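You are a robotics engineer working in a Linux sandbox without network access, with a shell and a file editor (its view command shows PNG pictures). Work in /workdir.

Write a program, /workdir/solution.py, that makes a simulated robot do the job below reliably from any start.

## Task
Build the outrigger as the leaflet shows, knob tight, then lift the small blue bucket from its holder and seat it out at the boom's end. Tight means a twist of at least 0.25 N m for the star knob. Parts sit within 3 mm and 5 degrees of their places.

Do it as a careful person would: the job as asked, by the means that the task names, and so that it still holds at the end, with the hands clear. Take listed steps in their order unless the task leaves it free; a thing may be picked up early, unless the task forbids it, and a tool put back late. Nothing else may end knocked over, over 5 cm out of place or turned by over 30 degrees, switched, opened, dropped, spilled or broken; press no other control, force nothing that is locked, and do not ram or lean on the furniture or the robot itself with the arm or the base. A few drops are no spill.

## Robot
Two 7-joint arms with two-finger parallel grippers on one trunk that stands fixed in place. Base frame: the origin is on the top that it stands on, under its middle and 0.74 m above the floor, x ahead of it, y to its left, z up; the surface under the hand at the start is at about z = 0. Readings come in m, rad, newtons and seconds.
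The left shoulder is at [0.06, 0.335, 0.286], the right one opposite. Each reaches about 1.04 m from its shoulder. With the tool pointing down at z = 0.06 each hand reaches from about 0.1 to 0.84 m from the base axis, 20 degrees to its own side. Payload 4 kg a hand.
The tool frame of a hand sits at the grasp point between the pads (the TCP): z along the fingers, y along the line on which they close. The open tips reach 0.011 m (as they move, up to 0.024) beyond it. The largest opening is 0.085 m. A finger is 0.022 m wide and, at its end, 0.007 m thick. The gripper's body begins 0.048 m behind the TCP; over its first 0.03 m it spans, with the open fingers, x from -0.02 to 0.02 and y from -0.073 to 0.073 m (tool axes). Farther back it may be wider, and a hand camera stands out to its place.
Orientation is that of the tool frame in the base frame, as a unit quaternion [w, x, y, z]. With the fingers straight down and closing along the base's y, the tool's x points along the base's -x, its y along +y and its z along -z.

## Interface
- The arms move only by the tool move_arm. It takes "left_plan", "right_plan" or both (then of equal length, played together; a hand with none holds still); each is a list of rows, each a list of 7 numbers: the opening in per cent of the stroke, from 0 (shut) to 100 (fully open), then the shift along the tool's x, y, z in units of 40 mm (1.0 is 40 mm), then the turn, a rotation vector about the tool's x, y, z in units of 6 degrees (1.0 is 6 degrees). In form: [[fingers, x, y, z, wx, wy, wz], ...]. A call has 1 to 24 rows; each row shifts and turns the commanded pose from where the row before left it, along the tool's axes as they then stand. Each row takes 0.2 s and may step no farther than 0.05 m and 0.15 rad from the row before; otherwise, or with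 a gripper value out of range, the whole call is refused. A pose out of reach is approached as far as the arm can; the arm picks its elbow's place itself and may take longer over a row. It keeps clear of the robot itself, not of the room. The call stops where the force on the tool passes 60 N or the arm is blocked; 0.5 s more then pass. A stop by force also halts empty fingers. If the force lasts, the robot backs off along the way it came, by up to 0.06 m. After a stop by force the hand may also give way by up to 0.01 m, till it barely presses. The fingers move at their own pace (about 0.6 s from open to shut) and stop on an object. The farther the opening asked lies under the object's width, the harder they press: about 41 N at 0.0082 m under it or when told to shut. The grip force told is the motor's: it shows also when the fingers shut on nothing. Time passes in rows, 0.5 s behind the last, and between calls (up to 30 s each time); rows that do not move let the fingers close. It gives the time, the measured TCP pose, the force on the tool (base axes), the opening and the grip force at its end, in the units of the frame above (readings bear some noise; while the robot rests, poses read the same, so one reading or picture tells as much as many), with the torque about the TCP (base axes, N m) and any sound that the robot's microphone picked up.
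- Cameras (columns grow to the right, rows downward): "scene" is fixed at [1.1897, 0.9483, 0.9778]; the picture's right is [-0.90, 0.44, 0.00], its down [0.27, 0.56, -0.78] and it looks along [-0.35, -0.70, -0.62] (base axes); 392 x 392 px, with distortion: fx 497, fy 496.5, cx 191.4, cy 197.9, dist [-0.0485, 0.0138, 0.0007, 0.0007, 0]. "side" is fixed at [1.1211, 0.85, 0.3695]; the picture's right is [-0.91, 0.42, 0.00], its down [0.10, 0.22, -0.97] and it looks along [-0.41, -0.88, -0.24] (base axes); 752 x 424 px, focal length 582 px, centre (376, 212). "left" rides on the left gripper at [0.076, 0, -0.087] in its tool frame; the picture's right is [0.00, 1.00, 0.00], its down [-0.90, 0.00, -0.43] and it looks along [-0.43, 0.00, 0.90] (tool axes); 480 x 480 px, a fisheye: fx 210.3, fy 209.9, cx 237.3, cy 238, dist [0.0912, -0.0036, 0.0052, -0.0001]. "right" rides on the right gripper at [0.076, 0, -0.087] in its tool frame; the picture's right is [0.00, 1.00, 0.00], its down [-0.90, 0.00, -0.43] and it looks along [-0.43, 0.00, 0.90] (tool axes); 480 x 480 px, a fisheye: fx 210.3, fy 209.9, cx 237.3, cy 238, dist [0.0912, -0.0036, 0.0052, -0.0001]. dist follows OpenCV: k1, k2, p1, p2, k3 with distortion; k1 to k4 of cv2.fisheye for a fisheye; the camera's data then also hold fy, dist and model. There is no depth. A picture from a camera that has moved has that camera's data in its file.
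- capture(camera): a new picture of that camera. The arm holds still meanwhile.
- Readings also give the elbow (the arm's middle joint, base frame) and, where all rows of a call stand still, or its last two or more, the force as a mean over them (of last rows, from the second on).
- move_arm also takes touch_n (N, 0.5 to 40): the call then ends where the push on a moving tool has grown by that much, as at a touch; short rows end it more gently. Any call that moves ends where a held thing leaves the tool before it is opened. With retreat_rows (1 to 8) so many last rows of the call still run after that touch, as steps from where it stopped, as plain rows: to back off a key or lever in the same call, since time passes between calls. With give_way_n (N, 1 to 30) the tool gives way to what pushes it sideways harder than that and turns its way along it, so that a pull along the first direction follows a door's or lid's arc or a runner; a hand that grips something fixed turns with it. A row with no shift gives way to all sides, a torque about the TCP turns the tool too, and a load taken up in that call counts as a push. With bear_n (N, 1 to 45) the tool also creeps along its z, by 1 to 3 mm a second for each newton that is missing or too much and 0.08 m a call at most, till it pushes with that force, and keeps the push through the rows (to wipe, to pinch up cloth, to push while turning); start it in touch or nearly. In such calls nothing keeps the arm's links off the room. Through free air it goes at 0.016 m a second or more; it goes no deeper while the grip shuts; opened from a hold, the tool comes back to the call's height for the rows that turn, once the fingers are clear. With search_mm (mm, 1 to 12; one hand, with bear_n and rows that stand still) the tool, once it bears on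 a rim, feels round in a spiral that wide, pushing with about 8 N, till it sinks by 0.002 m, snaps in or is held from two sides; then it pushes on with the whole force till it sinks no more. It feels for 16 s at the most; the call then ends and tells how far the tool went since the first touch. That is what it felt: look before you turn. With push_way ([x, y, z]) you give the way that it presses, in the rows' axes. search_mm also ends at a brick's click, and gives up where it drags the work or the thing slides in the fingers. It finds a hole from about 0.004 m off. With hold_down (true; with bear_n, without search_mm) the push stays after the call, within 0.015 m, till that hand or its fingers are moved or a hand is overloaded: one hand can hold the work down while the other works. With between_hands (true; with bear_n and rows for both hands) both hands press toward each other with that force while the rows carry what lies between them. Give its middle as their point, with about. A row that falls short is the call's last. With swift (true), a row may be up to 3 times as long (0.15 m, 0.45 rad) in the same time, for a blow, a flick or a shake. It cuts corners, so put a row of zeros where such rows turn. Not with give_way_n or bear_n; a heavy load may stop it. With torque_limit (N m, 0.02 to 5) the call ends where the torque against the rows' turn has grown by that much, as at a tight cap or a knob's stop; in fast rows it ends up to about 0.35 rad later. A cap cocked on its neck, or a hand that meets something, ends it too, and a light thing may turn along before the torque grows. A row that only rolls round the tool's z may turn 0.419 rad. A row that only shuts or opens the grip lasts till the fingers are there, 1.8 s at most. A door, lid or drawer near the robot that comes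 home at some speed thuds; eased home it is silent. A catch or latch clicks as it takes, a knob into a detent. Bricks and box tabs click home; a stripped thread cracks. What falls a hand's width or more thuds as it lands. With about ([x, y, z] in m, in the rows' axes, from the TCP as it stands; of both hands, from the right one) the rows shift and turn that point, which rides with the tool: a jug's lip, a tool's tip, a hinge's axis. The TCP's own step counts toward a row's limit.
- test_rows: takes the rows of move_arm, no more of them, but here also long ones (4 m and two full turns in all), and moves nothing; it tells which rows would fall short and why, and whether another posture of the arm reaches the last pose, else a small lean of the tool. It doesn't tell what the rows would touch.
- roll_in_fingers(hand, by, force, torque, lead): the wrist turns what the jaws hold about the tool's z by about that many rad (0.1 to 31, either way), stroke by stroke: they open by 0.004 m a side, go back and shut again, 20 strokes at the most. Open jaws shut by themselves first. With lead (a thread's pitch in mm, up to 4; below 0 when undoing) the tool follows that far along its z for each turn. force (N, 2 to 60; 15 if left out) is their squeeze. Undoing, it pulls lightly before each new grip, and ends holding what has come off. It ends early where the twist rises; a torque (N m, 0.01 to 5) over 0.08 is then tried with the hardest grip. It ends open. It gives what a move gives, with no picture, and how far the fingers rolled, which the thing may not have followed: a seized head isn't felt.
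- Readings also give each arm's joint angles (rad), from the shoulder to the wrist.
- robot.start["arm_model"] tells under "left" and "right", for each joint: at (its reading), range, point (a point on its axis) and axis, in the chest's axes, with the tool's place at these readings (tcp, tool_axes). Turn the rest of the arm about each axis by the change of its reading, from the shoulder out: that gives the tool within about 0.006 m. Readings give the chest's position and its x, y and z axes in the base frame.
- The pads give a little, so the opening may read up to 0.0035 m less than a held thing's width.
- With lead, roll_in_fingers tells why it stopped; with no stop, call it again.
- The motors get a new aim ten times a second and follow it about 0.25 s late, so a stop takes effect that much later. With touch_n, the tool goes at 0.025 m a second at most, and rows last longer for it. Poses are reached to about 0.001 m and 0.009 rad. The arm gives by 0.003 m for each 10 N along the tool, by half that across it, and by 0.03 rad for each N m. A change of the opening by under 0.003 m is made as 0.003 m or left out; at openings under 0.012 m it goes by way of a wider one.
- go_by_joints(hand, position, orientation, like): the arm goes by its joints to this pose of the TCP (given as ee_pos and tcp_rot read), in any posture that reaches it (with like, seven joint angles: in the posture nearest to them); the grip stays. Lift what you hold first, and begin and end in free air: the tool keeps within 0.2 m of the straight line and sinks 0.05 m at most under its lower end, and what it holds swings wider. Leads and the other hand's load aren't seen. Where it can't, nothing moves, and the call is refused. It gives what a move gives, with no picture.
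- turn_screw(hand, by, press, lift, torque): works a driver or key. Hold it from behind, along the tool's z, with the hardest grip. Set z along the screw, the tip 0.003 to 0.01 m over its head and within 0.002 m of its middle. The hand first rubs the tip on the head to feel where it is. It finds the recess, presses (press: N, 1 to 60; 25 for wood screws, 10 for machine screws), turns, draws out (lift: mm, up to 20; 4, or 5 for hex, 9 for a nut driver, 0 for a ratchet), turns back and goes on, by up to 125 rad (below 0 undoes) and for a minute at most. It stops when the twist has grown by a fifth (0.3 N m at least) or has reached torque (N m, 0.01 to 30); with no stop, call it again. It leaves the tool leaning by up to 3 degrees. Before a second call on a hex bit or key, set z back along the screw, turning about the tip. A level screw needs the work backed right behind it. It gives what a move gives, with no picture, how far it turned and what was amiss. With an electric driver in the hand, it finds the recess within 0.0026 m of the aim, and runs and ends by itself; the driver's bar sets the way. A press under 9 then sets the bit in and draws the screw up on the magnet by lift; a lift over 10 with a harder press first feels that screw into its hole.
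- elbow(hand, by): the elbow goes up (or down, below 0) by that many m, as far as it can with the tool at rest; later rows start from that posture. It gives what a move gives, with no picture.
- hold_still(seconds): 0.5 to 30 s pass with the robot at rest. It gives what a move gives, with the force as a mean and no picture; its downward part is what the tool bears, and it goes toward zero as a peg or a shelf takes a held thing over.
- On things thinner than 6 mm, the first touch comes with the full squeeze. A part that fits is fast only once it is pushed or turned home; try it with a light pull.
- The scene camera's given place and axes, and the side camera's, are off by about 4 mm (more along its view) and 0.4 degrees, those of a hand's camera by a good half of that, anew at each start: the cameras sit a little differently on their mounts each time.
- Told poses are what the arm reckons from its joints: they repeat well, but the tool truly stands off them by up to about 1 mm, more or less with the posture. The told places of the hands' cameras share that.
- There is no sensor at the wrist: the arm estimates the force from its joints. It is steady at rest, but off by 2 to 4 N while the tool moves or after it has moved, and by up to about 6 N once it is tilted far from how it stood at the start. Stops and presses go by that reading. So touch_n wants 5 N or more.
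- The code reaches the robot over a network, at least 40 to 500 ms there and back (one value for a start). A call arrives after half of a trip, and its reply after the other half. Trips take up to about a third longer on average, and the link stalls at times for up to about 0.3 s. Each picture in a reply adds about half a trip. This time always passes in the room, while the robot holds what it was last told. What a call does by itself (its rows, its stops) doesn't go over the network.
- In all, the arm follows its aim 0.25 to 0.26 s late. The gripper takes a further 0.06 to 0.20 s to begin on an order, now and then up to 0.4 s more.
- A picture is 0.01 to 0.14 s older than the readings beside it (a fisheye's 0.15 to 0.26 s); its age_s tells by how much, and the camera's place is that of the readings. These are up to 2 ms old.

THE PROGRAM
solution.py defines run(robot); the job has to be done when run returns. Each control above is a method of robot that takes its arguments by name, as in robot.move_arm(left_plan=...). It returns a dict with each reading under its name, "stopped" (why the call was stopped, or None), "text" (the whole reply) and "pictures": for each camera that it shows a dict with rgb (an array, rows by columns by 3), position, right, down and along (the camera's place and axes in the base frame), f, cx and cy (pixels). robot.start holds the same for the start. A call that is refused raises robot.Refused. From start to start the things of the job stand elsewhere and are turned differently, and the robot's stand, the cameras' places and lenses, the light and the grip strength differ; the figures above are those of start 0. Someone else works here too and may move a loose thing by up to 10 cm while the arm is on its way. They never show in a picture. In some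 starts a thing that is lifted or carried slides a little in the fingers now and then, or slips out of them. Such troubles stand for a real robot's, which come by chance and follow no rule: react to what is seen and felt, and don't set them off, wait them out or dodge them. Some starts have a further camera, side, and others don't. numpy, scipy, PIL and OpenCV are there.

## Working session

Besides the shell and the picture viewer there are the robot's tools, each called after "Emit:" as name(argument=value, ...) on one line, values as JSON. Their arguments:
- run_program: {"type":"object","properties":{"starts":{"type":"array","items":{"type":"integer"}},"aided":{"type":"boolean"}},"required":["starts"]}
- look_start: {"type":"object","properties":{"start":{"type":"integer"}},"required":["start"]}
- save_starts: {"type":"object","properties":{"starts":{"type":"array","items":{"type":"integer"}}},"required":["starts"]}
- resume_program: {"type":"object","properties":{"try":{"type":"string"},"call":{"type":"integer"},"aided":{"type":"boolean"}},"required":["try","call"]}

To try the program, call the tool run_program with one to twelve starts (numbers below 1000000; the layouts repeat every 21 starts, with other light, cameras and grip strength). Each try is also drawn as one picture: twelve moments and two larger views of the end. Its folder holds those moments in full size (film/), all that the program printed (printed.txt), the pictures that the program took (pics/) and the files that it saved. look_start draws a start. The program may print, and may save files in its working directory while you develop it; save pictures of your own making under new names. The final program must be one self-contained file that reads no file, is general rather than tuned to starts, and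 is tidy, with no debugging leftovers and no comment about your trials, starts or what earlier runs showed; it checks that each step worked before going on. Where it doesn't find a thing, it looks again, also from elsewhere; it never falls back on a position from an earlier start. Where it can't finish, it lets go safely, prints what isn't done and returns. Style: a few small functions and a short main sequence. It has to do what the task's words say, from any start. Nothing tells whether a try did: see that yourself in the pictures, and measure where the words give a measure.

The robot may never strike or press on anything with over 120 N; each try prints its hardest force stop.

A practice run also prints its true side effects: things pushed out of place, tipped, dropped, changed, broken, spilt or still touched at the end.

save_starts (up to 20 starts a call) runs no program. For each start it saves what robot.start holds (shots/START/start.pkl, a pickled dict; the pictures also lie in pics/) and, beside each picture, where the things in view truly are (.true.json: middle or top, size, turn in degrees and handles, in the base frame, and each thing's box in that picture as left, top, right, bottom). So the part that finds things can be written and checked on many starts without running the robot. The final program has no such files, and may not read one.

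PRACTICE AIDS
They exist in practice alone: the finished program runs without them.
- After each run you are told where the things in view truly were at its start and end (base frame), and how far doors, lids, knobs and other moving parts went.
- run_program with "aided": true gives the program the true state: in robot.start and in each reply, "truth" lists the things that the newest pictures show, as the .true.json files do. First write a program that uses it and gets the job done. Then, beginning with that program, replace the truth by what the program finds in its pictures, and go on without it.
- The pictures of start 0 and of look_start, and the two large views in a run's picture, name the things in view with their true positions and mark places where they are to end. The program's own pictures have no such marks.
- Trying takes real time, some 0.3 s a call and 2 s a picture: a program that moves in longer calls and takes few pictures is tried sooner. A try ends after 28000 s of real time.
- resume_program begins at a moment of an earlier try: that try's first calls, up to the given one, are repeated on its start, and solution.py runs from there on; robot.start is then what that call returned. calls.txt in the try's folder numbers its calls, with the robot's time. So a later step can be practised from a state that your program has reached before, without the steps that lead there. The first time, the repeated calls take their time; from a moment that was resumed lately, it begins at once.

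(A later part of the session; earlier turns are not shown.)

View /workdir/v/a.png

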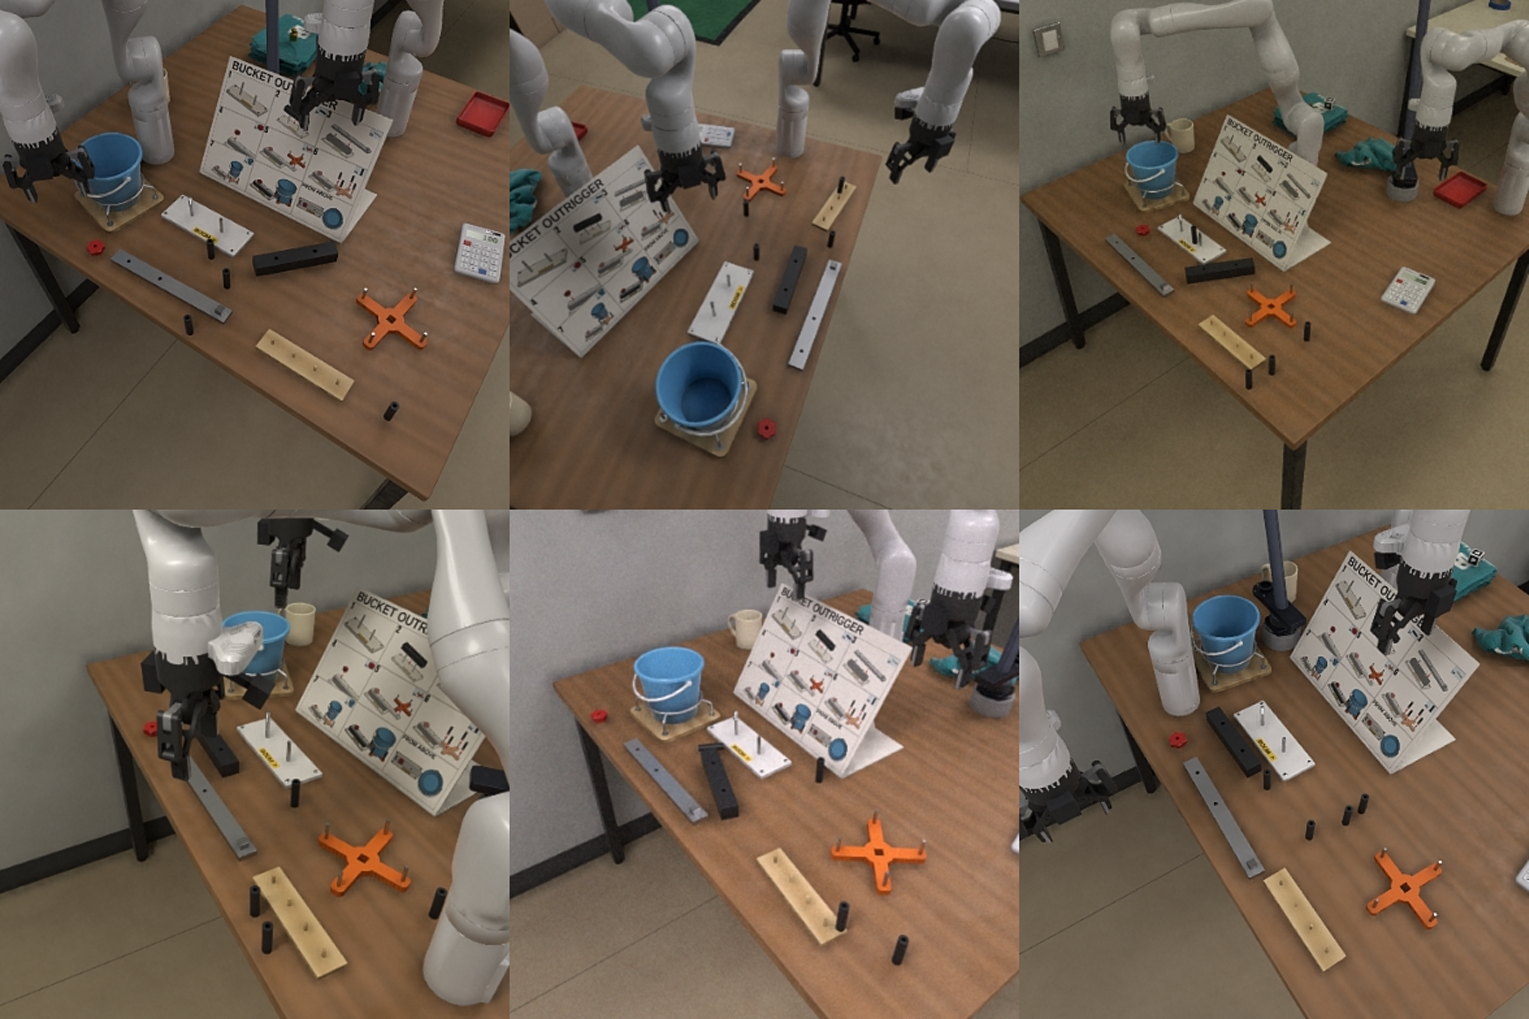

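```bash
cd /workdir; wc -l src/*.py; cat src/a_geom.py src/b_shapes.py src/c_view.py
```

```text
   68 src/a_geom.py
  146 src/b_shapes.py
  126 src/c_view.py
  112 src/d_find.py
  118 src/e_arm.py
  141 src/f_plan.py
  102 src/g_bench.py
  231 src/h_job.py
 1044 total
import collections
import contextlib
import copy
import functools
import itertools

import cv2
import numpy as np
from scipy.spatial.transform import Rotation

UP = np.array([0.0, 0.0, 1.0])
inv = np.linalg.inv


class Trouble(Exception):
    """A step did not go as it should."""


# ---------------------------------------------------------------- poses

def frame(x=0.0, y=0.0, z=0.0, yaw=0.0, pitch=0.0, roll=0.0):
    """A 4x4 pose from a place (m) and turns about z, y and x (degrees)."""
    pose = np.eye(4)
    pose[:3, :3] = Rotation.from_euler("ZYX", [yaw, pitch, roll], degrees=True).as_matrix()
    pose[:3, 3] = x, y, z
    return pose


def nudge(step):
    """A 4x4 pose from a shift and a rotation vector."""
    pose = np.eye(4)
    pose[:3, :3] = Rotation.from_rotvec(step[3:]).as_matrix()
    pose[:3, 3] = step[:3]
    return pose


def difference(a, b):
    """The shift and rotation vector that lead from pose a to pose b, in a's axes."""
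    step = inv(a) @ b
    return np.r_[step[:3, 3], Rotation.from_matrix(step[:3, :3]).as_rotvec()]


def apply(pose, points):
    """The points moved by a pose, or by each of a stack of poses."""
    return points @ np.swapaxes(pose[..., :3, :3], -1, -2) + (pose[:, None, :3, 3] if pose.ndim > 2 else pose[:3, 3])


def raised(pose, height):
    return frame(z=height) @ pose


def length(vectors):
    return np.linalg.norm(vectors, axis=-1)


def unit(vectors):
    return vectors / (length(vectors)[..., None] + 1e-12)


def apart(a, b):
    return length(a[..., :3, 3] - b[..., :3, 3])


def turns(count):
    return [frame(yaw=360 * k / count) for k in range(count)]


DOWN = frame(roll=180)
# ---------------------------------------------------------------- shapes

def polygon(corners, z, step=0.003):
    """Points all round a polygon at height z."""
    corners = np.array(corners, float)[:, :2]
    sides = [np.linspace(a, b, max(1, round(length(b - a) / step)), endpoint=False)
             for a, b in zip(corners, np.roll(corners, -1, 0)) if length(b - a) > 1e-6]
    return np.insert(np.vstack(sides), 2, z, axis=1)


def circle(x, y, radius, z, count=24):
    angle = np.arange(count) * 2 * np.pi / count
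    return np.c_[x + radius * np.cos(angle), y + radius * np.sin(angle), np.full(count, z)]


def block(x, y, long, wide, foot, top, radius=0.0):
    """An upright box with rounded corners: its middle, the half sizes of its core, and the radius."""
    return np.array([x, y, (foot + top) / 2, long / 2 - radius, wide / 2 - radius, (top - foot) / 2, radius])


def post(x, y, radius, foot, top):
    return block(x, y, 2 * radius, 2 * radius, foot, top, radius)


def rims(solid, margin=0.0, step=0.003):
    """Points round the top and round the foot of a block."""
    x, y, z, a, b, c, radius = solid
    arcs = [circle(x + u * a, y + v * b, radius + margin, 0)[np.arange(6 * k, 6 * k + 7) % 24]
            for k, (u, v) in enumerate([(1, 1), (-1, 1), (-1, -1), (1, -1)])]
    return polygon(np.vstack(arcs), z + c, step), polygon(np.vstack(arcs), z - c, step)


def gaps(points, solids):
    """How far points (their last axis but one runs over the solids) lie from blocks."""
    x, y, z = np.moveaxis(np.maximum(abs(points - solids[:, :3]) - solids[:, 3:6], 0), -1, 0)
    return np.hypot(np.maximum(np.hypot(x, y) - solids[:, 6], 0), z)


def segments(loop):
    return np.stack([loop, np.roll(loop, -1, 0)], 1)


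def silhouette(top, bottom, eye):
    """The outline of a solid with these two rims, as short segments."""
    facing = (np.cross(bottom - top, np.roll(top, -1, 0) - top) * (eye - top)).sum(1) > 0
    above, below = eye[2] > top[0, 2], eye[2] < bottom[0, 2]
    lines = [segments(top)[facing != above][:, ::1 if above else -1],
             segments(bottom)[facing != below][:, ::-1 if below else 1]]
    for k in np.flatnonzero(facing != np.roll(facing, 1)):
        side = segments(np.linspace(top[k], bottom[k], int(length(top[k] - bottom[k]) / 0.003) + 2))[:-1]
        lines.append(side if facing[k] else side[:, ::-1])
    return np.vstack(lines)


class Shape:
    """A rigid thing: the blocks that it fills, and the edges that show in pictures.

    Each edge is a flat loop or a pair of rims, with a tint: the mix of red, green and blue that is
    larger inside it than outside (all zero: any change of colour counts)."""

    def __init__(self, solids, edges=()):
        self.solids, self.edges = np.array(solids), edges
        self.hulls = [np.vstack(rims(solid, step=0.012)) for solid in solids]
        self.skin = np.unique(np.vstack(self.hulls).round(3), axis=0)
        self.radius = length(self.skin[:, :2]).max()

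    def outline(self, eye):
        lines = [silhouette(*edge, eye) if isinstance(edge, tuple) else segments(edge)[:len(edge) * (eye[2] > edge[0, 2])]
                 for edge, _ in self.edges]
        return np.vstack(lines), np.repeat([tint for _, tint in self.edges], [len(line) for line in lines], 0)


ANY, DARK, PALE = (0, 0, 0), (-0.7, -0.5, -0.3), (0, 0.4, 0.9)
RED, YELLOW, BLUE = (1.2, -1.2, 0), (0.5, 0.5, -1), (-0.8, 0, 0.8)
PLATE, LABEL = block(0, 0, 0.219, 0.083, 0, 0.012), block(0.02, -0.0305, 0.07, 0.0155, 0, 0.012)
RISER, BOOM = block(0, 0, 0.19, 0.036, 0, 0.032), block(0, 0, 0.31, 0.034, 0, 0.012)
STRIP, SLEEVE = block(0, 0, 0.2, 0.05, 0, 0.01), post(0, 0, 0.0079, 0, 0.058)
CROSS = [block(0, 0, 0.17, 0.024, 0, 0.014, 0.008), block(0, 0, 0.024, 0.17, 0, 0.014, 0.008), post(0, 0, 0.0275, 0, 0.014)]
PINS = circle(0, 0, 0.0742, 0.014, 4)
HANDLE = apply(frame(z=0.12, roll=25), circle(0, 0, 1, 0, 120)[:61] * (0.086, -0.094, 0))


def make_shapes():
    """The things on the table, each with its origin in the middle of its underside."""
    lobes = circle(0, 0, 0.0173 + 0.0029 * abs(np.cos(np.arange(48) * np.pi / 8)) ** 3, 0.017, 48)
    arm = np.array([(24.7, -12, 0), (77, -12, 0), (82.7, -9.7, 0), (85, -4, 0), (85, 4, 0), (82.7, 9.7, 0), (77, 12, 0),
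                    (24.7, 12, 0), (19.5, 19.5, 0)]) / 1000
    cross = np.vstack([apply(turn, arm) for turn in turns(4)])
    sheet = apply(frame(y=-0.0965, roll=60), polygon([(-0.21, 0), (0.21, 0), (0.21, 0.304), (-0.21, 0.304)], 0, 0.01))
    return {
        "plate": Shape([PLATE, post(-0.045, 0, 0.004, 0, 0.079), post(0.045, 0, 0.004, 0, 0.0595)],
                       [(rims(PLATE)[0], PALE), (rims(LABEL)[0], YELLOW)]),
        "riser": Shape([RISER], [(rims(RISER), DARK)] + [(circle(x, 0, 0.0045, 0.032), DARK) for x in (-0.045, 0.045)]),
        "boom": Shape([BOOM, block(0.135, 0, 0.016, 0.016, 0.012, 0.025)],
                      [(rims(BOOM)[0], ANY)] + [(circle(x, 0, 0.0045, 0.012), DARK) for x in (-0.115, -0.025)]),
        "knob": Shape([post(0, 0, 0.02, 0, 0.018)],
                      [((lobes, lobes - 0.012 * UP), RED), (circle(0, 0, 0.004, 0.018), DARK)]),
        "cross": Shape(CROSS + [post(x, y, 0.003, 0.014, 0.048) for x, y, _ in PINS],
                       [((polygon(cross, 0.014), polygon(cross, 0)), RED), (rims(block(0, 0, 0.0166, 0.0166, 0, 0.014))[0], DARK)]),
        "sleeve": Shape([SLEEVE], [(rims(SLEEVE), DARK), (circle(0, 0, 0.0036, 0.058), DARK)]),
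        "bucket": Shape([post(0, 0, 0.064, 0, 0.05), post(0, 0, 0.071, 0.05, 0.095), post(0, 0, 0.08, 0.095, 0.136)]
                        + [post(x, y, 0.007, z - 0.006, z + 0.006) for x, y, z in HANDLE[::6]],
                        [((circle(0, 0, 0.079, 0.135, 96), circle(0, 0, 0.079, 0.131, 96)), BLUE)]),
        "holder": Shape([block(0, 0, 0.17, 0.17, 0, 0.014), post(0, 0, 0.07, 0, 0.059)]
                        + [post(x, y, 0.008, 0, 0.059) for radius in (0.078, 0.093) for x, y, _ in circle(0, 0, radius, 0, 8)[1::2]]),
        "strip": Shape([STRIP, block(0, 0, 0.16, 0.008, 0, 0.026)], [(rims(STRIP)[0], PALE)]),
        "leaflet": Shape([block(0, z / 3.5, 0.42, 0.193 - z / 1.75, z, z + 0.0265) for z in np.arange(10) * 0.0265], [(sheet, PALE)]),
        "lying sleeve": Shape([block(0, 0, 0.058, 0.0158, 0, 0.0158)]),
    }


SHAPES = make_shapes()

# Straight edges of the open gripper's outline in its own camera (tool frame, mm; one half).
JAW_EDGES = np.array([
    [11.0, -47.34, 7.73, 11.0, -41.44, 7.41], [8.67, -42.6, 11.21, -8.23, -42.6, 11.37],
    [-11.0, -42.6, 6.38, -11.0, -42.6, -21.16], [6.86, -55.95, -22.36, 6.96, -55.79, -2.42],
    [12.31, -69.54, -69.72, 12.02, -73.42, -41.86], [16.68, -30.34, -47.59, 16.6, -20.63, -58.92],
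    [17.21, -28.14, -68.35, 17.19, -37.51, -57.35], [-11.43, -58.44, -64.63, -11.37, -61.61, -39.83],
    [10.5, -12.24, -48.26, 10.26, -6.99, -48.22], [8.05, -37.36, -73.95, 8.19, -31.24, -65.58]]) / 1000
CAMERA_MOUNT = frame(0.0757, 0, -0.0867, pitch=-25.48) @ frame(yaw=90)


class Jaws:
    def outline(self, eye):
        half = np.vstack([segments(np.linspace(edge[3:], edge[:3], 9))[:-1] for edge in JAW_EDGES])
        lines = np.vstack([half, half[:, ::-1] * (1, -1, 1)])
        return lines, np.tile(DARK, (len(lines), 1))


def tip_reach(width):
    """How far the finger tips stand out beyond the TCP at this opening."""
    return np.sqrt(0.057 ** 2 - (width / 2 - 0.0056) ** 2) - 0.0325


@functools.cache
def gripper_pieces(width):
    """Points on the edges of the gripper's convex pieces at this opening, in the tool frame."""
    y, z = width / 2, tip_reach(width)
    sections = [(0.011, [(y, z), (y + 0.007, z), (y + 0.0135, z - 0.014), (y + 0.0135, z - 0.04), (y, z - 0.038)]),
                (0.0175, [(y, z - 0.049), (y + 0.006, z - 0.043), (y + 0.014, z - 0.049), (0.02, -0.085), (0.005, -0.085)]),
                (0.0125, [(y + 0.008, z - 0.04), (y + 0.035, z - 0.042), (0.064 + y / 4, -0.075), (0.03, -0.1)]),
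                (0.02, [(0, -0.06), (0.016, -0.06), (0.045, -0.08), (0.045, -0.1), (0, -0.1)]),
                (0.011, [(0, -0.048), (0.0125, -0.048), (0.0125, -0.08), (0, -0.08)])]
    return [np.vstack([np.roll(polygon(corners, x, 0.009), 1, 1) for x in (-half, 0, half)]) * (1, side, 1)
            for half, corners in sections for side in (-1, 1)]
# ---------------------------------------------------------------- pictures

# Colours as logarithms of green, red / green and blue / green, each less that of the table top.
TONES = [("table", 0, 0, 0), ("table", -0.55, 0.02, -0.02), ("table", 0.1, -0.08, 0.1), ("floor", 0, -0.17, 0.03),
         ("dark", -0.4, -0.25, 0.27), ("dark", -1.2, -0.1, 0.13), ("pale", 0.4, -0.25, 0.27), ("pale", 0.8, -0.22, 0.2),
         ("red", -0.7, 0.8, 0.18), ("red", -0.2, 0.4, 0.2), ("orange", 0.1, 0.38, -0.33), ("orange", -0.5, 0.5, -0.4),
         ("blue", 0, -0.8, 0.57), ("yellow", 0.55, -0.1, -0.55), ("wood", 0.52, -0.1, 0)]


def table_tone(tones):
    """The table top's tone: the reddest of the browns that are common in a picture."""
    browns = tones[(abs(tones - (4.5, 0.26, -0.3)) < (1.0, 0.17, 0.22)).all(1)]
    if len(browns) < 100:
        return np.array([4.5, 0.27, -0.3])
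    tone = np.median(browns[browns[:, 1] >= np.percentile(browns[:, 1], 85)], 0)
    for _ in range(6):
        tone = np.average(browns, 0, np.exp(-length((browns - tone) / (0.6, 0.04, 0.06)) ** 2))
    return tone


def sample(image, pixels, how=cv2.INTER_LINEAR):
    return cv2.remap(image, (pixels if pixels.ndim > 2 else pixels[None]).astype(np.float32), None, how)


class View:
    """A picture with the pose of its camera and a mask of what is not hidden in it."""

    def __init__(self, picture, pose=None):
        self.picture, self.pose, self.labels = picture, pose, None
        self.rgb = cv2.GaussianBlur(picture["rgb"].astype(np.float32), (0, 0), 0.6)
        if pose is None:
            self.pose = np.eye(4)
            self.pose[:3] = np.array([picture[key] for key in ("right", "down", "along", "position")]).T
        rows, columns = np.indices(self.rgb.shape[:2])
        lens = 258 if picture.get("model") == "fisheye" else np.inf
        self.clear = np.float32(np.hypot(columns - picture["cx"], rows - picture["cy"]) < lens)

    def pixels(self, points):
        picture = self.picture
        x, y, z = np.moveaxis(apply(inv(self.pose), points), -1, 0)
        off = np.hypot(x, y) + 1e-9
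        angle = np.arctan2(off, z)
        k = picture.get("dist", np.zeros(4))
        if picture.get("model") == "fisheye":
            radius = angle * np.polyval([*k[::-1], 1], np.minimum(angle, 1.5) ** 2)
        else:
            slope = np.tan(np.minimum(angle, 0.9))
            radius = slope * np.polyval([k[1], k[0], 1], slope ** 2)
        return np.stack([picture["f"] * x / off * radius + picture["cx"] - 0.5,
                         picture.get("fy", picture["f"]) * y / off * radius + picture["cy"] - 0.5], -1)

    def behind(self, hulls):
        """A copy in which convex bodies, given by points on their edges, are masked."""
        view = copy.copy(self)
        view.clear = self.clear.copy()
        for points in hulls:
            hull = cv2.convexHull(self.pixels(points).round().astype(np.int32))
            cv2.fillConvexPoly(view.clear, hull, 0)
            cv2.polylines(view.clear, [hull], True, 0, 2)
        return view

    def shows(self, colours):
        """An image that is 1 where the picture has one of these colours and -1 elsewhere."""
        if self.labels is None:
            red, green, blue = np.moveaxis(np.log(self.rgb + 2), -1, 0)
            tones = np.dstack([green, red - green, blue - green])
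            tones -= table_tone(tones[self.clear > 0][::7])
            self.labels = np.argmin([((tones - np.float32(tone[1:])) ** 2) @ np.float32([0.09, 1, 1]) for tone in TONES], 0)
        return np.float32([1 if tone[0] in colours else -1 for tone in TONES])[self.labels]


def edge_offsets(view, where, outward, tint, reach):
    """How many pixels outward of each point the picture's edge lies, and how clear it is (0 to 1)."""
    steps = np.arange(-reach - 1, reach + 1.1, 0.25)
    line = where[:, None] + steps[:, None] * outward[:, None]
    across = outward[:, None, ::-1] * (1, -1)
    colours = sum(sample(view.rgb, line + k * across, cv2.INTER_CUBIC) for k in (-1, 0, 1)) / 3
    change = colours[:, :-4] - colours[:, 4:]
    strength = np.where(tint.any(1)[:, None], (change * tint[:, None]).sum(2), length(change))
    before, here, after = strength[:, :-2], strength[:, 1:-1], strength[:, 2:]
    peaks = np.where((here >= before) & (here > after), here, 0)
    best = np.arange(len(where)), np.argmax(np.minimum(peaks, 60) * np.exp(-(steps[3:-3] / reach) ** 2), 1)
    fine = 0.125 * (before - after)[best] / np.minimum((before - 2 * here + after)[best], -1e-3)
    return steps[3:-3][best[1]] + fine.clip(-0.25, 0.25), ((peaks[best] - 3) / 12).clip(0, 1)


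def edge_rows(view, shape, pose, reach):
    """A row for each bit of a shape's outline in view: its offset, its clarity, its slopes by the pose."""
    lines, tint = shape.outline(apply(inv(pose), view.pose[:3, 3]))
    ends = view.pixels(apply(pose, lines))
    shown = sample(view.clear, ends.mean(1))[0] > 0.99
    if not shown.any():
        return np.zeros((0, 8))
    lines, tint, ends = lines[shown], tint[shown], ends[shown]
    where, outward = ends.mean(1), unit(ends[:, 1] - ends[:, 0])[:, ::-1] * (-1, 1)
    moved = [view.pixels(apply(pose @ nudge(1e-5 * axis), lines)).mean(1) for axis in np.eye(6)]
    return np.column_stack([*edge_offsets(view, where, outward, tint, reach), ((moved - where) * outward).sum(2).T / 1e-5])


def fit(views, shape, pose, spread, reaches=(6, 4, 2.5, 1.5)):
    """Lays a shape's edges on those of pictures, from a pose known to within spread (m, rad).

    Gives the pose and the share of the outline in view that was found there."""
    step, spread = np.zeros(6), np.array(spread, float)
    for reach in reaches:
        rows = np.vstack([edge_rows(view, shape, pose @ nudge(step), reach) for view in views])
        if len(rows) < 15:
            return pose, 0.0
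        offset, clarity, slopes, change = rows[:, 0], rows[:, 1], rows[:, 2:], np.zeros(6)
        for tolerance in np.array([1, 0.5, 0.3, 0.2, 0.2]) * reach:
            weight = 4 * clarity / (1 + ((offset - slopes @ change) / tolerance) ** 2)
            change = np.linalg.solve(slopes.T @ (slopes * weight[:, None]) + np.diag(spread ** -2),
                                     slopes.T @ (weight * offset) - step / spread ** 2)
        step += change
    return pose @ nudge(step), np.mean((clarity > 0.1) & (abs(offset - slopes @ change) < 0.7))


def best_fit(views, shape, guesses, spread, **how):
    return max((fit(views, shape, guess, spread, **how) for guess in guesses), key=lambda found: found[1])


def camera_mount(picture):
    """Where a hand's camera truly sits in the tool frame, from the open jaws in its picture."""
    guesses = [inv(CAMERA_MOUNT @ frame(z=z)) for z in (-0.004, 0, 0.004)]
    tool, share = best_fit([View(picture, np.eye(4))], Jaws(), guesses, [0.003] * 6, reaches=(9, 6, 4, 2.5, 1.5))
    return inv(tool) if share > 0.5 else CAMERA_MOUNT
```

```bash
cd /workdir; cat src/d_find.py src/e_arm.py
```

```text
# ---------------------------------------------------------------- finding things

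CELL = 0.004
LYING = frame(-0.029, 0, 0.0079, pitch=90)
FLAT = (0.004, 0.004, 0.0003, 0.001, 0.001, 0.05)
# How things look from afar: their colours, the heights at which to slice them, the turns (degrees) to try.
LOOKS = {"plate": ("pale yellow", [0.0119], range(0, 180, 5)),
         "leaflet": ("pale", [0.001], range(0, 360, 4)),
         "bucket": ("blue", [0.1, 0.135], [0]),
         "strip": ("wood", [0.0099], range(0, 180, 5)),
         "cross": ("orange red", [0.01], range(0, 90, 6)),
         "knob": ("red", [0.012], [0]),
         "boom": ("pale dark", [0.01], range(0, 180, 3)),
         "riser": ("dark", [0.01, 0.028], range(0, 180, 5)),
         "sleeve": ("dark", [0.015, 0.03, 0.05], [0]),
         "lying sleeve": ("dark", [0.008], range(0, 180, 12))}


class Thing:
    def __init__(self, name, pose, shape=None):
        self.name, self.pose, self.shape, self.seated = name, pose, shape or SHAPES[name], False

    def hulls(self):
        return [apply(self.pose, hull) for hull in self.shape.hulls]

    def lies(self):
        return abs(self.pose[2, 2]) < 0.5

    def covers(self, point, margin=0.0):
        """Whether a point lies over or under the thing."""
        local = apply(inv(self.pose), point)
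        return gaps(np.c_[np.tile(local[:2], (len(self.shape.solids), 1)), self.shape.solids[:, 2]], self.shape.solids).min() <= margin

    def refit(self, views, spread=None, guesses=(np.eye(4),), **how):
        """Corrects the pose by the nearest pictures; gives the share of the outline that was found."""
        if spread is None:
            spread = (0.0003, 0.004, 0.004, 0.05, 0.001, 0.001) if self.lies() else FLAT
        nearest = sorted(views, key=lambda view: apart(view.pose, self.pose))[:3]
        self.pose, share = best_fit(nearest, self.shape, [self.pose @ guess for guess in guesses], spread, **how)
        return share


def grid(centre, span):
    steps = CELL * np.arange(-round(span / CELL), round(span / CELL) + 1)
    return np.stack(np.meshgrid(centre[0] + steps, centre[1] + steps, [0.0], indexing="ij"), -1)[:, :, 0]


def evidence(views, points, colours):
    """From 1 to -1: whether the pictures show these colours at the points. Near pictures count more."""
    total, weights = 0, 1e4
    for view in views:
        pixels = view.pixels(points)
        weight = sample(view.clear, pixels) * (view.picture["f"] / length(points - view.pose[:3, 3])) ** 2
        total, weights = total + weight * sample(view.shows(colours), pixels), weights + weight
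    return np.float32(total / weights)


@functools.cache
def stencil(shape, z, yaw):
    """Weights that are positive inside a slice of a shape and negative just round it."""
    cells = apply(frame(z=z, yaw=-yaw), grid((0, 0), shape.radius + 0.02))
    gap = gaps(cells[:, :, None], shape.solids).min(2)
    inside, around = gap == 0, (gap > 0.004) & (gap < 0.016)
    return np.float32(inside / inside.sum() - around / around.sum()) / 2


def likely_places(views, name, centre, span, count=8):
    """The poses on the table where a thing's colours fit best, each with a score up to 1."""
    colours, heights, yaws = LOOKS[name]
    cells = grid(centre, span)
    layers = [evidence(views, cells + z * UP, colours) for z in heights]
    scores = np.array([np.mean([cv2.filter2D(layer, -1, stencil(SHAPES[name], z, yaw), borderType=cv2.BORDER_CONSTANT)
                                for z, layer in zip(heights, layers)], 0) for yaw in yaws])
    best, places = scores.max(0), []
    for _ in range(count):
        cell = np.unravel_index(best.argmax(), best.shape)
        places.append((frame(*cells[cell], yaws[scores[:, cell[0], cell[1]].argmax()]), best[cell]))
        best[length(cells - cells[cell]) < max(0.018, SHAPES[name].radius / 5)] = -1
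    return places


def recognise(views, look, pose, known):
    """The thing that shows at a likely place, standing on whatever is there, and how well it fits."""
    thing = Thing(look.split()[-1], pose @ LYING if look == "lying sleeve" else pose)
    if look == "leaflet":
        return thing, thing.refit(views, (0.02, 0.02, 0.0003, 0.001, 0.001, 0.1), turns(2), reaches=(16, 10, 6, 3, 2))
    floors = [other.shape.solids[0, 5] * 2 for other in known if other.name in ("plate", "strip") and other.covers(pose[:3, 3])]
    thing.pose = raised(thing.pose, 0.014 if look == "bucket" else max(floors, default=0))
    return thing, thing.refit(views, guesses={"plate": turns(2), "boom": turns(2), "knob": turns(18)[:3]}.get(look, turns(1)))


def find(views, name, centre, span, known, count=1):
    """Up to count things of one kind round a centre, apart from those that are known."""
    found = []
    for look in [look for look in LOOKS if look.endswith(name)]:
        for pose, score in likely_places(views, look, centre, span, 4 + 2 * count if name != "leaflet" else 16):
            thing, share = recognise(views, look, pose, known)
            found += [(score * share, thing)] * int(score * share > (0.16 if name in ("leaflet", "bucket") else 0.3))
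    things = []
    for _, thing in sorted(found, key=lambda pair: -pair[0]):
        middle = apply(thing.pose, thing.shape.solids[0, :3])
        if not any(gaps(apply(inv(other.pose), middle), other.shape.solids).min() < 0.004
                   for other in known + things if other.name not in ("plate", "strip")):
            things.append(thing)
    return things[:count]


def turn_to_mark(views, thing, colours, mark, count):
    """Turns a thing about its axis, in count steps, to where the pictures show its mark."""
    poses = thing.pose @ np.array(turns(count))
    scores = evidence(views, apply(poses, mark), colours).mean(1)
    thing.pose = poses[scores.argmax()]
# ---------------------------------------------------------------- arms

UPPER, FORE, HAND, REACH, STROKE = 0.421, 0.314, 0.3095, 0.722, 0.085
ROW = np.r_[[0.04] * 3, [np.radians(6)] * 3]


def stepped(waypoints, to_pose, pace=1.0):
    """Poses a row apart that lead through waypoints, starting and ending gently."""
    fine = np.vstack([np.linspace(a, b, 12) for a, b in zip(waypoints, waypoints[1:])])
    poses = [to_pose(point) for point in fine]
    steps = np.array([difference(a, b) for a, b in zip(poses, poses[1:])])
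    way = np.r_[0, np.cumsum(np.maximum(length(steps[:, :3]) / 0.035, length(steps[:, 3:]) / 0.11) / pace + 1e-9)]
    speeds = np.minimum(np.arange(1, np.ceil(way[-1]) + 3), 3)
    marks = np.cumsum(np.minimum(speeds, speeds[::-1]))
    return [to_pose(np.array([np.interp(mark, way, column) for column in fine.T])) for mark in marks * way[-1] / marks[-1]]


class Arm:
    """One arm: its readings, the pose that it was last told (aim), and what it holds."""

    def __init__(self, robot, side):
        self.robot, self.side, self.opening, self.load = robot, side, 100, None
        model = robot.start["arm_model"][side]
        self.shoulder = np.array([*model["point"][0][:2], robot.start["chest position"][2]])
        self.winding = -np.sign(np.dot(model["axis"][6], model["tool_axes"][2]))
        self.mount = camera_mount(robot.start["pictures"][side])
        self.read(robot.start)

    def read(self, reply):
        self.tool = self.aim = frame(*reply[self.side + "_ee_pos"])
        self.tool[:3, :3] = Rotation.from_quat(np.roll(reply[self.side + "_tcp_rot"], -1)).as_matrix()
        self.width, self.elbow, self.joints = (reply[f"{self.side}_{key}"] for key in ("gripper_width", "elbow", "joint angles"))
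        self.stopped = reply["stopped"] or ""

    def play(self, poses, **how):
        """Moves through poses and comes to rest, unless the robot stops on the way."""
        poses = poses + [poses[-1]] * 3
        for part in np.array_split(poses, -(-len(poses) // 24)):
            rows = [[self.opening, *(difference(a, b) / ROW).tolist()] for a, b in zip([self.aim, *part], part)]
            self.read(self.robot.move_arm(**{self.side + "_plan": rows}, **how))
            miss = difference(self.tool, part[-1])
            if self.stopped or "bear_n" in how:
                return
            if "touch_n" in how or length(miss[:3]) < 0.001 and length(miss[3:]) < 0.0045:
                self.aim = part[-1]
            elif length(miss[:3]) > 0.008 or length(miss[3:]) > 0.03:
                raise Trouble(f"the {self.side} arm fell short")

    def slide(self, target, pace=0.4, **how):
        """Moves straight to a pose."""
        start = self.aim
        self.play(stepped([np.zeros(6), difference(start, target)], lambda step: start @ nudge(step), pace), **how)

    def grip(self, opening):
        self.opening = opening
        self.play([self.aim])

    def posture(self, pose):
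        """A pose as the wrist's bearing and distance from the shoulder, the height, and the tool's twist and lean."""
        x, y, _ = pose[:3, 3] - HAND * pose[:3, 2] - self.shoulder
        bearing = np.degrees(np.arctan2(y, x))
        angles = Rotation.from_matrix((frame(yaw=-bearing) @ pose @ DOWN)[:3, :3]).as_euler("ZYX", degrees=True)
        return np.array([bearing, np.hypot(x, y), pose[2, 3], *angles])

    def posture_now(self):
        posture = self.posture(self.aim)
        posture[3] += 360 * round((self.winding * np.degrees(self.joints[6]) - posture[3]) / 360)
        return posture

    def pose(self, posture):
        bearing, radius, z, twist, pitch, roll = posture
        pose = frame(*self.shoulder, bearing) @ frame(radius, 0, 0, twist, pitch, roll) @ DOWN @ frame(z=HAND)
        pose[2, 3] = z
        return pose

    def above(self, pose, rise):
        """The pose raised, with the wrist drawn in as far as that needs."""
        posture = self.posture(raised(pose, rise))
        height = self.links(pose)[2][2] + rise - self.shoulder[2]
        posture[1] = min(posture[1], np.sqrt(max((REACH - 0.001) ** 2 - height ** 2, 0)))
        return self.pose(posture)

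    def links(self, pose):
        """Shoulder, raised elbow and wrist for a pose of the tool."""
        wrist = pose[:3, 3] - HAND * pose[:3, 2]
        span, way = length(wrist - self.shoulder), unit(wrist - self.shoulder)
        along = min((span ** 2 + UPPER ** 2 - FORE ** 2) / (2 * span), UPPER)
        return self.shoulder, self.shoulder + along * way + np.sqrt(UPPER ** 2 - along ** 2) * unit(UP - way * way[2]), wrist

    def reaches(self, pose):
        shoulder, elbow, wrist = self.links(pose)
        bend = unit(wrist - elbow) @ pose[:3, 2]
        return 0.28 < length(wrist - shoulder) < REACH and length((wrist - shoulder)[:2]) > 0.2 and bend > -0.35

    def strain(self, pose):
        """How awkward a pose is for the arm: stretched, folded, twisted, leaning or with a straight wrist."""
        bearing, _, _, twist, _, _ = self.posture(pose)
        if not self.reaches(pose) or max(abs(twist), abs(bearing)) > 150:
            return np.inf
        shoulder, elbow, wrist = self.links(pose)
        span, bend = length(wrist - shoulder), np.cross(unit(wrist - elbow), pose[:3, 2]) @ unit(np.cross(UP, wrist - shoulder))
        return 40 * max(span - 0.69, 0.35 - span, 0) + (twist / 150) ** 4 + 2 * (1 + pose[2, 2]) + 8 * max(0.3 - bend, 0)

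    def bulk(self, pose):
        """Balls (x, y, z, radius) that fill the arm's links, the hand's body and its camera."""
        shoulder, elbow, wrist = self.links(pose)
        links = np.vstack([np.linspace(shoulder, elbow, 8)[3:], np.linspace(elbow, wrist, 6)[1:]])
        hand = apply(pose, np.array([(0, 0, -z) for z in (0.125, 0.155, 0.185, 0.22, 0.26)] + [(0.072, 0, -0.1)]))
        return np.c_[np.vstack([links, hand]), [0.065] * 10 + [0.044] * 5 + [0.033]]

    def raise_elbow(self):
        if self.elbow[2] < self.links(self.tool)[1][2] - 0.03:
            self.read(self.robot.elbow(hand=self.side, by=0.25))

    def look(self, picture=None):
        """What the hand's camera sees past the gripper."""
        picture = picture or self.robot.capture(camera=self.side)["pictures"][self.side]
        return View(picture, self.tool @ self.mount).behind([apply(self.tool, piece) for piece in gripper_pieces(self.width)])
```

```bash
cd /workdir; cat src/f_plan.py src/g_bench.py
```

```text
# ---------------------------------------------------------------- keeping clear

class Obstacles:
    def __init__(self, things):
        self.solids = np.vstack([thing.shape.solids for thing in things])
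        self.frames = inv(np.array([thing.pose for thing in things for _ in thing.shape.solids]))

    def distances(self, points):
        return gaps(np.swapaxes(apply(self.frames, points), 0, 1), self.solids).min(1)

    def clearance(self, arm, pose, points):
        """The least gap round the arm at this pose, and round points that ride with its tool."""
        balls = arm.bulk(pose)
        return min((self.distances(balls[:, :3]) - balls[:, 3]).min(), self.distances(apply(pose, points)).min())


def finger_points(width):
    return np.vstack(gripper_pieces(width))


def arm_as_thing(arm):
    balls = np.vstack([arm.bulk(arm.tool), [*arm.tool[:3, 3] - 0.04 * arm.tool[:3, 2], 0.07]])
    return Thing("arm", np.eye(4), Shape([post(x, y, r, z - r, z + r) for x, y, z, r in balls]))


def route(arm, target, obstacles, lowest=0.0):
    """The lowest way up, across and down to a pose that keeps the arm and its load clear of things.

    Where no plain sweep will do, it takes a detour, which may start and end in a tight place."""
    points = finger_points(max(arm.width, arm.opening * STROKE / 100))
    if arm.load:
        points = np.vstack([points, apply(arm.held, arm.load.shape.skin)])
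    ends, start, goal = (arm.aim, target), arm.posture_now(), arm.posture(target)
    rooms = [min(0.02, max(obstacles.clearance(arm, end, points) - 0.003, -1e-6)) for end in ends]

    def passes(pose, tight):
        need = min([0.02] + [room + length((pose - end)[:2, 3]) / 10 for room, end in zip(rooms, ends) if tight])
        return arm.reaches(pose) and apply(pose, points)[:, 2].min() > 0.045 and obstacles.clearance(arm, pose, points) > need

    for detour, height in itertools.product((False, True), (0, 0.08, 0.11, 0.14, 0.17, 0.21, 0.26, 0.29, 0.32, 0.36, 0.41, 0.46)):
        first, last = (arm.posture(arm.above(end, max(0, max(height, lowest) - end[2, 3]))) for end in ends)
        first[3] = start[3]
        if all(obstacles.clearance(arm, pose, points) > room
               for leg, room in zip(([start, first], [last, goal]), rooms) for pose in stepped(leg, arm.pose)):
            for share, radius in itertools.product((0.5, 0.25, 0.75), (0.55, 0.48, 0.62, 0.41, 0.33)) if detour else [(0.5, None)]:
                via = first + share * (last - first)
                via[1] = radius or via[1]
                if all(passes(pose, detour) for pose in stepped([first, via, last], arm.pose)[1:]):
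                    return stepped([start, first, via, last, goal], arm.pose, 0.4 if detour else 0.7 if arm.load else 1.0)
    raise Trouble(f"there is no clear way for the {arm.side} arm")


def separation(a, b):
    return (length(a[:, None, :3] - b[:, :3]) - a[:, 3:] - b[:, 3]).min()


def make_way(arm, swept, obstacles):
    """Takes an idle arm out of the space that the other one is about to sweep."""
    if separation(arm.bulk(arm.tool), swept) > 0.1 and arm.tool[2, 3] > 0.28:
        return
    rests = [arm.pose((bearing, 0.3, 0.34, 0, 0, 0)) for bearing in range(-100, 101, 20)]
    for rest in sorted(rests, key=lambda pose: -separation(arm.bulk(pose), swept)):
        if separation(arm.bulk(rest), swept) > 0.03 and obstacles.clearance(arm, rest, finger_points(STROKE)) > 0.03:
            with contextlib.suppress(Trouble):
                return arm.play(route(arm, rest, obstacles, 0.32))
    raise Trouble(f"the {arm.side} arm is in the way")


# ---------------------------------------------------------------- choosing a grasp

WIDTHS = {"riser": 0.036, "boom": 0.034, "knob": 0.04, "cross": 0.024, "sleeve": 0.0158, "bucket": 0.0087}
SYMMETRY = {"riser": 2, "boom": 1, "knob": 36, "cross": 4, "sleeve": 36, "bucket": 1}
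# Where the finger tips go on each part (the camera is on the side of x), and how little that is liked.
HOLDS = {"riser": [(frame(x, 0, 0.007), 15 * abs(x)) for x in (0, -0.025, 0.025, -0.05, 0.05)],
         "boom": [(frame(x, 0, 0.0015, yaw), 15 * abs(x + 0.025) + (yaw == 0) / 2)
                  for x in (-0.07, -0.05, -0.03, -0.01, 0.01, 0.03) for yaw in (180, 0)],
         "knob": [(frame(z=0.004), 0)],
         "cross": [(frame(0.045, 0, 0.003, yaw), (yaw == 0) * 1.5) for yaw in (180, 0)],
         "sleeve": [(frame(z=0.038), 0)],
         "bucket": [(frame(yaw=turn) @ frame(0, 0.072, 0.107, roll=-8.5) @ frame(yaw=yaw), abs(turn) / 200)
                    for turn in range(-60, 61, 20) for yaw in (0, 180)]}
Plan = collections.namedtuple("Plan", "cost arm thing pick place grasp")


def open_width(name):
    return WIDTHS[name] + (0.034 if name == "bucket" else 0.018)


def grasp_at(hold, width, lean=0, roll=0):
    """The tool's pose when its lowest finger tip is level with a hold, leaning away from its camera."""
    pose = frame(pitch=-lean, roll=roll) @ DOWN @ frame(z=-0.015)
    return hold @ raised(pose, -apply(pose, finger_points(width))[:, 2].min())


def grasps(thing):
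    """The ways to hold a part: the tool's pose in the part's frame, and a cost."""
    width = WIDTHS[thing.name]
    if thing.lies():
        return [(inv(LYING) @ grasp_at(frame(0.014, 0, 0.0012, 180), width, lean), 0) for lean in (0, 35, 45, 55)]
    rolls = (0, -3, 3, -5, 5, -7, 7, -9, 9) if thing.name in ("riser", "boom") else (0,)
    return [(grasp_at(hold, width, lean, roll), cost + abs(roll) / 2.5 + abs(lean) / 40)
            for hold, cost in HOLDS[thing.name] for lean in (0, 10, 20, 30, 40, 50, -15) for roll in rolls]


def lift_for(thing):
    """How far a part has to go straight up to be free of what it stands on."""
    return 0.06 if thing.pose[2, 3] > 0.009 else 0.02


def best_pose(arm, options, rise, points, obstacles):
    """Of (cost, pose) options, cheapest first, the best one where the hand has room to come and go."""
    best = np.inf, None
    for cost, pose in options:
        if cost < best[0] and obstacles.clearance(arm, pose, points) > 0.0005 and (arm.bulk(pose) @ (0, 0, 1, -1)).min() > 0:
            room = min(obstacles.clearance(arm, raised(pose, z), points) for z in (0.008, 0.03, rise))
            if room > 0.003:
                best = min(best, (cost + 120 * max(0.016 - room, 0), pose), key=lambda option: option[0])
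    return best


def plan_move(arms, thing, seats, entry, obstacles):
    """The arm and the grasp that best take a part to one of its (pose, cost) seats, or None."""
    def in_reach(arm, poses, rise):
        costs = [(cost + max(arm.strain(pose), arm.strain(raised(pose, rise))), pose) for pose, cost in poses]
        return sorted((option for option in costs if option[0] < np.inf), key=lambda option: option[0])

    aspects = [np.eye(4), inv(LYING) @ frame(yaw=180) @ LYING] if thing.lies() else turns(SYMMETRY[thing.name])
    lift, points, options, best = lift_for(thing), finger_points(open_width(thing.name)), [], None
    for arm, (grasp, cost) in itertools.product(arms, grasps(thing)):
        picks = in_reach(arm, [(thing.pose @ aspect @ grasp, cost) for aspect in aspects], lift)
        places = picks and in_reach(arm, [(seat @ grasp, cost) for seat, cost in seats], entry)
        if places:
            options.append((picks[0][0] + places[0][0], arm, grasp, picks, places))
    for least, arm, grasp, picks, places in sorted(options, key=lambda option: option[0]):
        if best and least >= best.cost - 0.9:
            break
        pick_cost, pick = best_pose(arm, picks, max(lift, 0.05), points, obstacles)
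        place_cost, place = best_pose(arm, places if pick is not None else [], entry + 0.03, points, obstacles)
        if pick_cost + place_cost < (best.cost if best else np.inf):
            best = Plan(pick_cost + place_cost, arm, thing, pick, place, grasp)
    return best
# ---------------------------------------------------------------- the bench

# Places to look down from, in the plate's frame: a first round, then one from elsewhere and lower.
STATIONS = [[(-0.22, -0.08, 0.32), (0.04, -0.1, 0.32), (0.28, -0.06, 0.32), (0.48, 0.0, 0.32), (0.15, 0.14, 0.32)],
            [(-0.25, 0.15, 0.32), (-0.1, -0.2, 0.2), (0.16, -0.2, 0.2), (0.45, -0.2, 0.2), (0.4, 0.2, 0.32), (0.2, 0.05, 0.24)]]
COUNTS = {"leaflet": 1, "bucket": 1, "strip": 1, "cross": 1, "knob": 1, "boom": 1, "riser": 1, "sleeve": 4}


class Bench:
    """Both arms, and what is known of the things on the table."""

    def __init__(self, robot):
        self.robot, self.things, self.views = robot, [], []
        self.arms = [Arm(robot, side) for side in ("left", "right")]
        columns = [post(*arm.shoulder[:2], 0.055, 0, 0.35) for arm in self.arms]
        self.fixtures = [Thing("trunk", np.eye(4), Shape(columns + [post(0, 0, 0.06, 0, 0.14), post(0, 0, 0.025, 0, 1.0)]))]

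    def named(self, name, seated=None):
        return [thing for thing in self.things if thing.name == name and seated in (None, thing.seated)]

    def other(self, arm):
        return self.arms[arm is self.arms[0]]

    def obstacles(self, *but, more=()):
        return Obstacles([thing for thing in self.fixtures + self.things if thing not in but] + list(more))

    def travel(self, arm, target, lowest=0.0):
        path = route(arm, target, self.obstacles(arm.load), lowest)
        make_way(self.other(arm), np.vstack([arm.bulk(pose) for pose in path]), self.obstacles(more=[arm_as_thing(arm)]))
        arm.play(path)
        if arm.stopped:
            raise Trouble(arm.stopped)
        arm.raise_elbow()

    def look_over(self, point):
        """A picture, if one can be had, with a hand's camera over a point and its tool at that height."""
        obstacles, options = self.obstacles(), []
        for arm, twist, turn in itertools.product(self.arms, (0, -60, 60), (0, -15, 15)):
            x, y, _ = point - arm.shoulder
            posture = np.degrees(np.arctan2(y, x)) + turn, max(np.hypot(x, y) - 0.07, 0.33), point[2], twist, 0, 0
            pose = arm.above(arm.pose(posture), 0)
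            if obstacles.clearance(arm, pose, finger_points(STROKE)) > 0.03:
                options.append((length((pose @ arm.mount)[:2, 3] - point[:2]) + 0.02 * arm.strain(pose), arm, pose))
        for _, arm, pose in sorted(options, key=lambda option: option[0])[:6]:
            with contextlib.suppress(Trouble):
                self.travel(arm, pose, point[2])
                return [arm.look().behind(arm_as_thing(self.other(arm)).hulls())]
        return []

    def find_plate(self):
        """Finds the fixed plate, which sets the place of the work and a limit behind it."""
        pictures, hands = self.robot.start["pictures"], [arm.side for arm in self.arms]
        views = [arm.look(pictures[arm.side]) for arm in self.arms] + [View(pictures[key]) for key in pictures if key not in hands]
        for x, y in ((0.45, 0), (0.4, -0.3), (0.4, 0.3), (0.3, -0.5), (0.3, 0.5), (0, 0)):
            self.things = find(views, "plate", (0.4, 0), 0.85, self.fixtures)
            if self.things:
                self.plate = self.things[0]
                turn_to_mark(views, self.plate, "yellow", rims(LABEL, -0.004)[0], 2)
                self.plate.seated = True
                return self.fixtures.append(Thing("limit", self.plate.pose, Shape([block(-0.6, 0, 0.3, 3, 0, 1.2)])))
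            views += self.look_over(np.array([x, y, 0.32])) if x else []
        raise Trouble("the plate was not found")

    def survey(self):
        """Looks over the table and finds anew all that is loose; looks again from elsewhere for what is missing."""
        self.views = []
        for stations in STATIONS:
            for station in stations:
                self.views += self.look_over(apply(self.plate.pose, np.array(station)))
            self.things = [thing for thing in self.things if thing.seated]
            self.sort_out(self.views)
            if all(len(self.named(name)) == count for name, count in COUNTS.items() if name != "strip"):
                return

    def sort_out(self, views):
        """Finds the loose things in pictures, the large ones first, so that what they hide is left out."""
        self.plate.refit(views) if not self.named("riser", seated=True) else None
        for name, count in COUNTS.items():
            count -= len(self.named(name))
            centre = apply(self.plate.pose, np.array([0.12, 0, 0]))
            self.things += find(views, name, centre, 0.62, self.things + self.fixtures, count) if count else []
            for thing in self.named(name) * (name in ("leaflet", "bucket")):
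                if name == "bucket" and not thing.seated:
                    turn_to_mark(views, thing, "pale", HANDLE, 180)
                    self.things.append(Thing("holder", raised(thing.pose, -0.014)))
                views = [view.behind(thing.hulls()) for view in views]

    def free_spots(self, thing, goal, reserved):
        """(Pose, cost) seats on bare table amid the known things, clear of them and of reserved room."""
        outline = cv2.convexHull(np.float32([other.pose[:2, 3] for other in self.things] + [arm.shoulder[:2] for arm in self.arms]))
        cells = [cell for cell in grid(goal[:3, 3], 0.6)[::7, ::7].reshape(-1, 3)
                 if cv2.pointPolygonTest(outline, tuple(cell[:2]), True) > 0.01]
        obstacles, spots = self.obstacles(thing, more=reserved), []
        foot = np.unique((thing.shape.skin * (100, 100, 0)).round(), axis=0) / 100
        for cell in sorted(cells, key=lambda cell: length(cell - goal[:3, 3]) + length(cell - thing.pose[:3, 3]) / 2):
            for turn in turns(12):
                points = apply(frame(*cell) @ turn, foot)
                if obstacles.distances(points).min() > 0.04 and evidence(self.views, points, "table").min() > 0:
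                    spots.append((frame(*cell) @ turn, len(spots) / 200))
            if len(spots) > 150:
                break
        return spots + [(spot @ LYING, cost + 6) for spot, cost in spots if thing.lies()]
```

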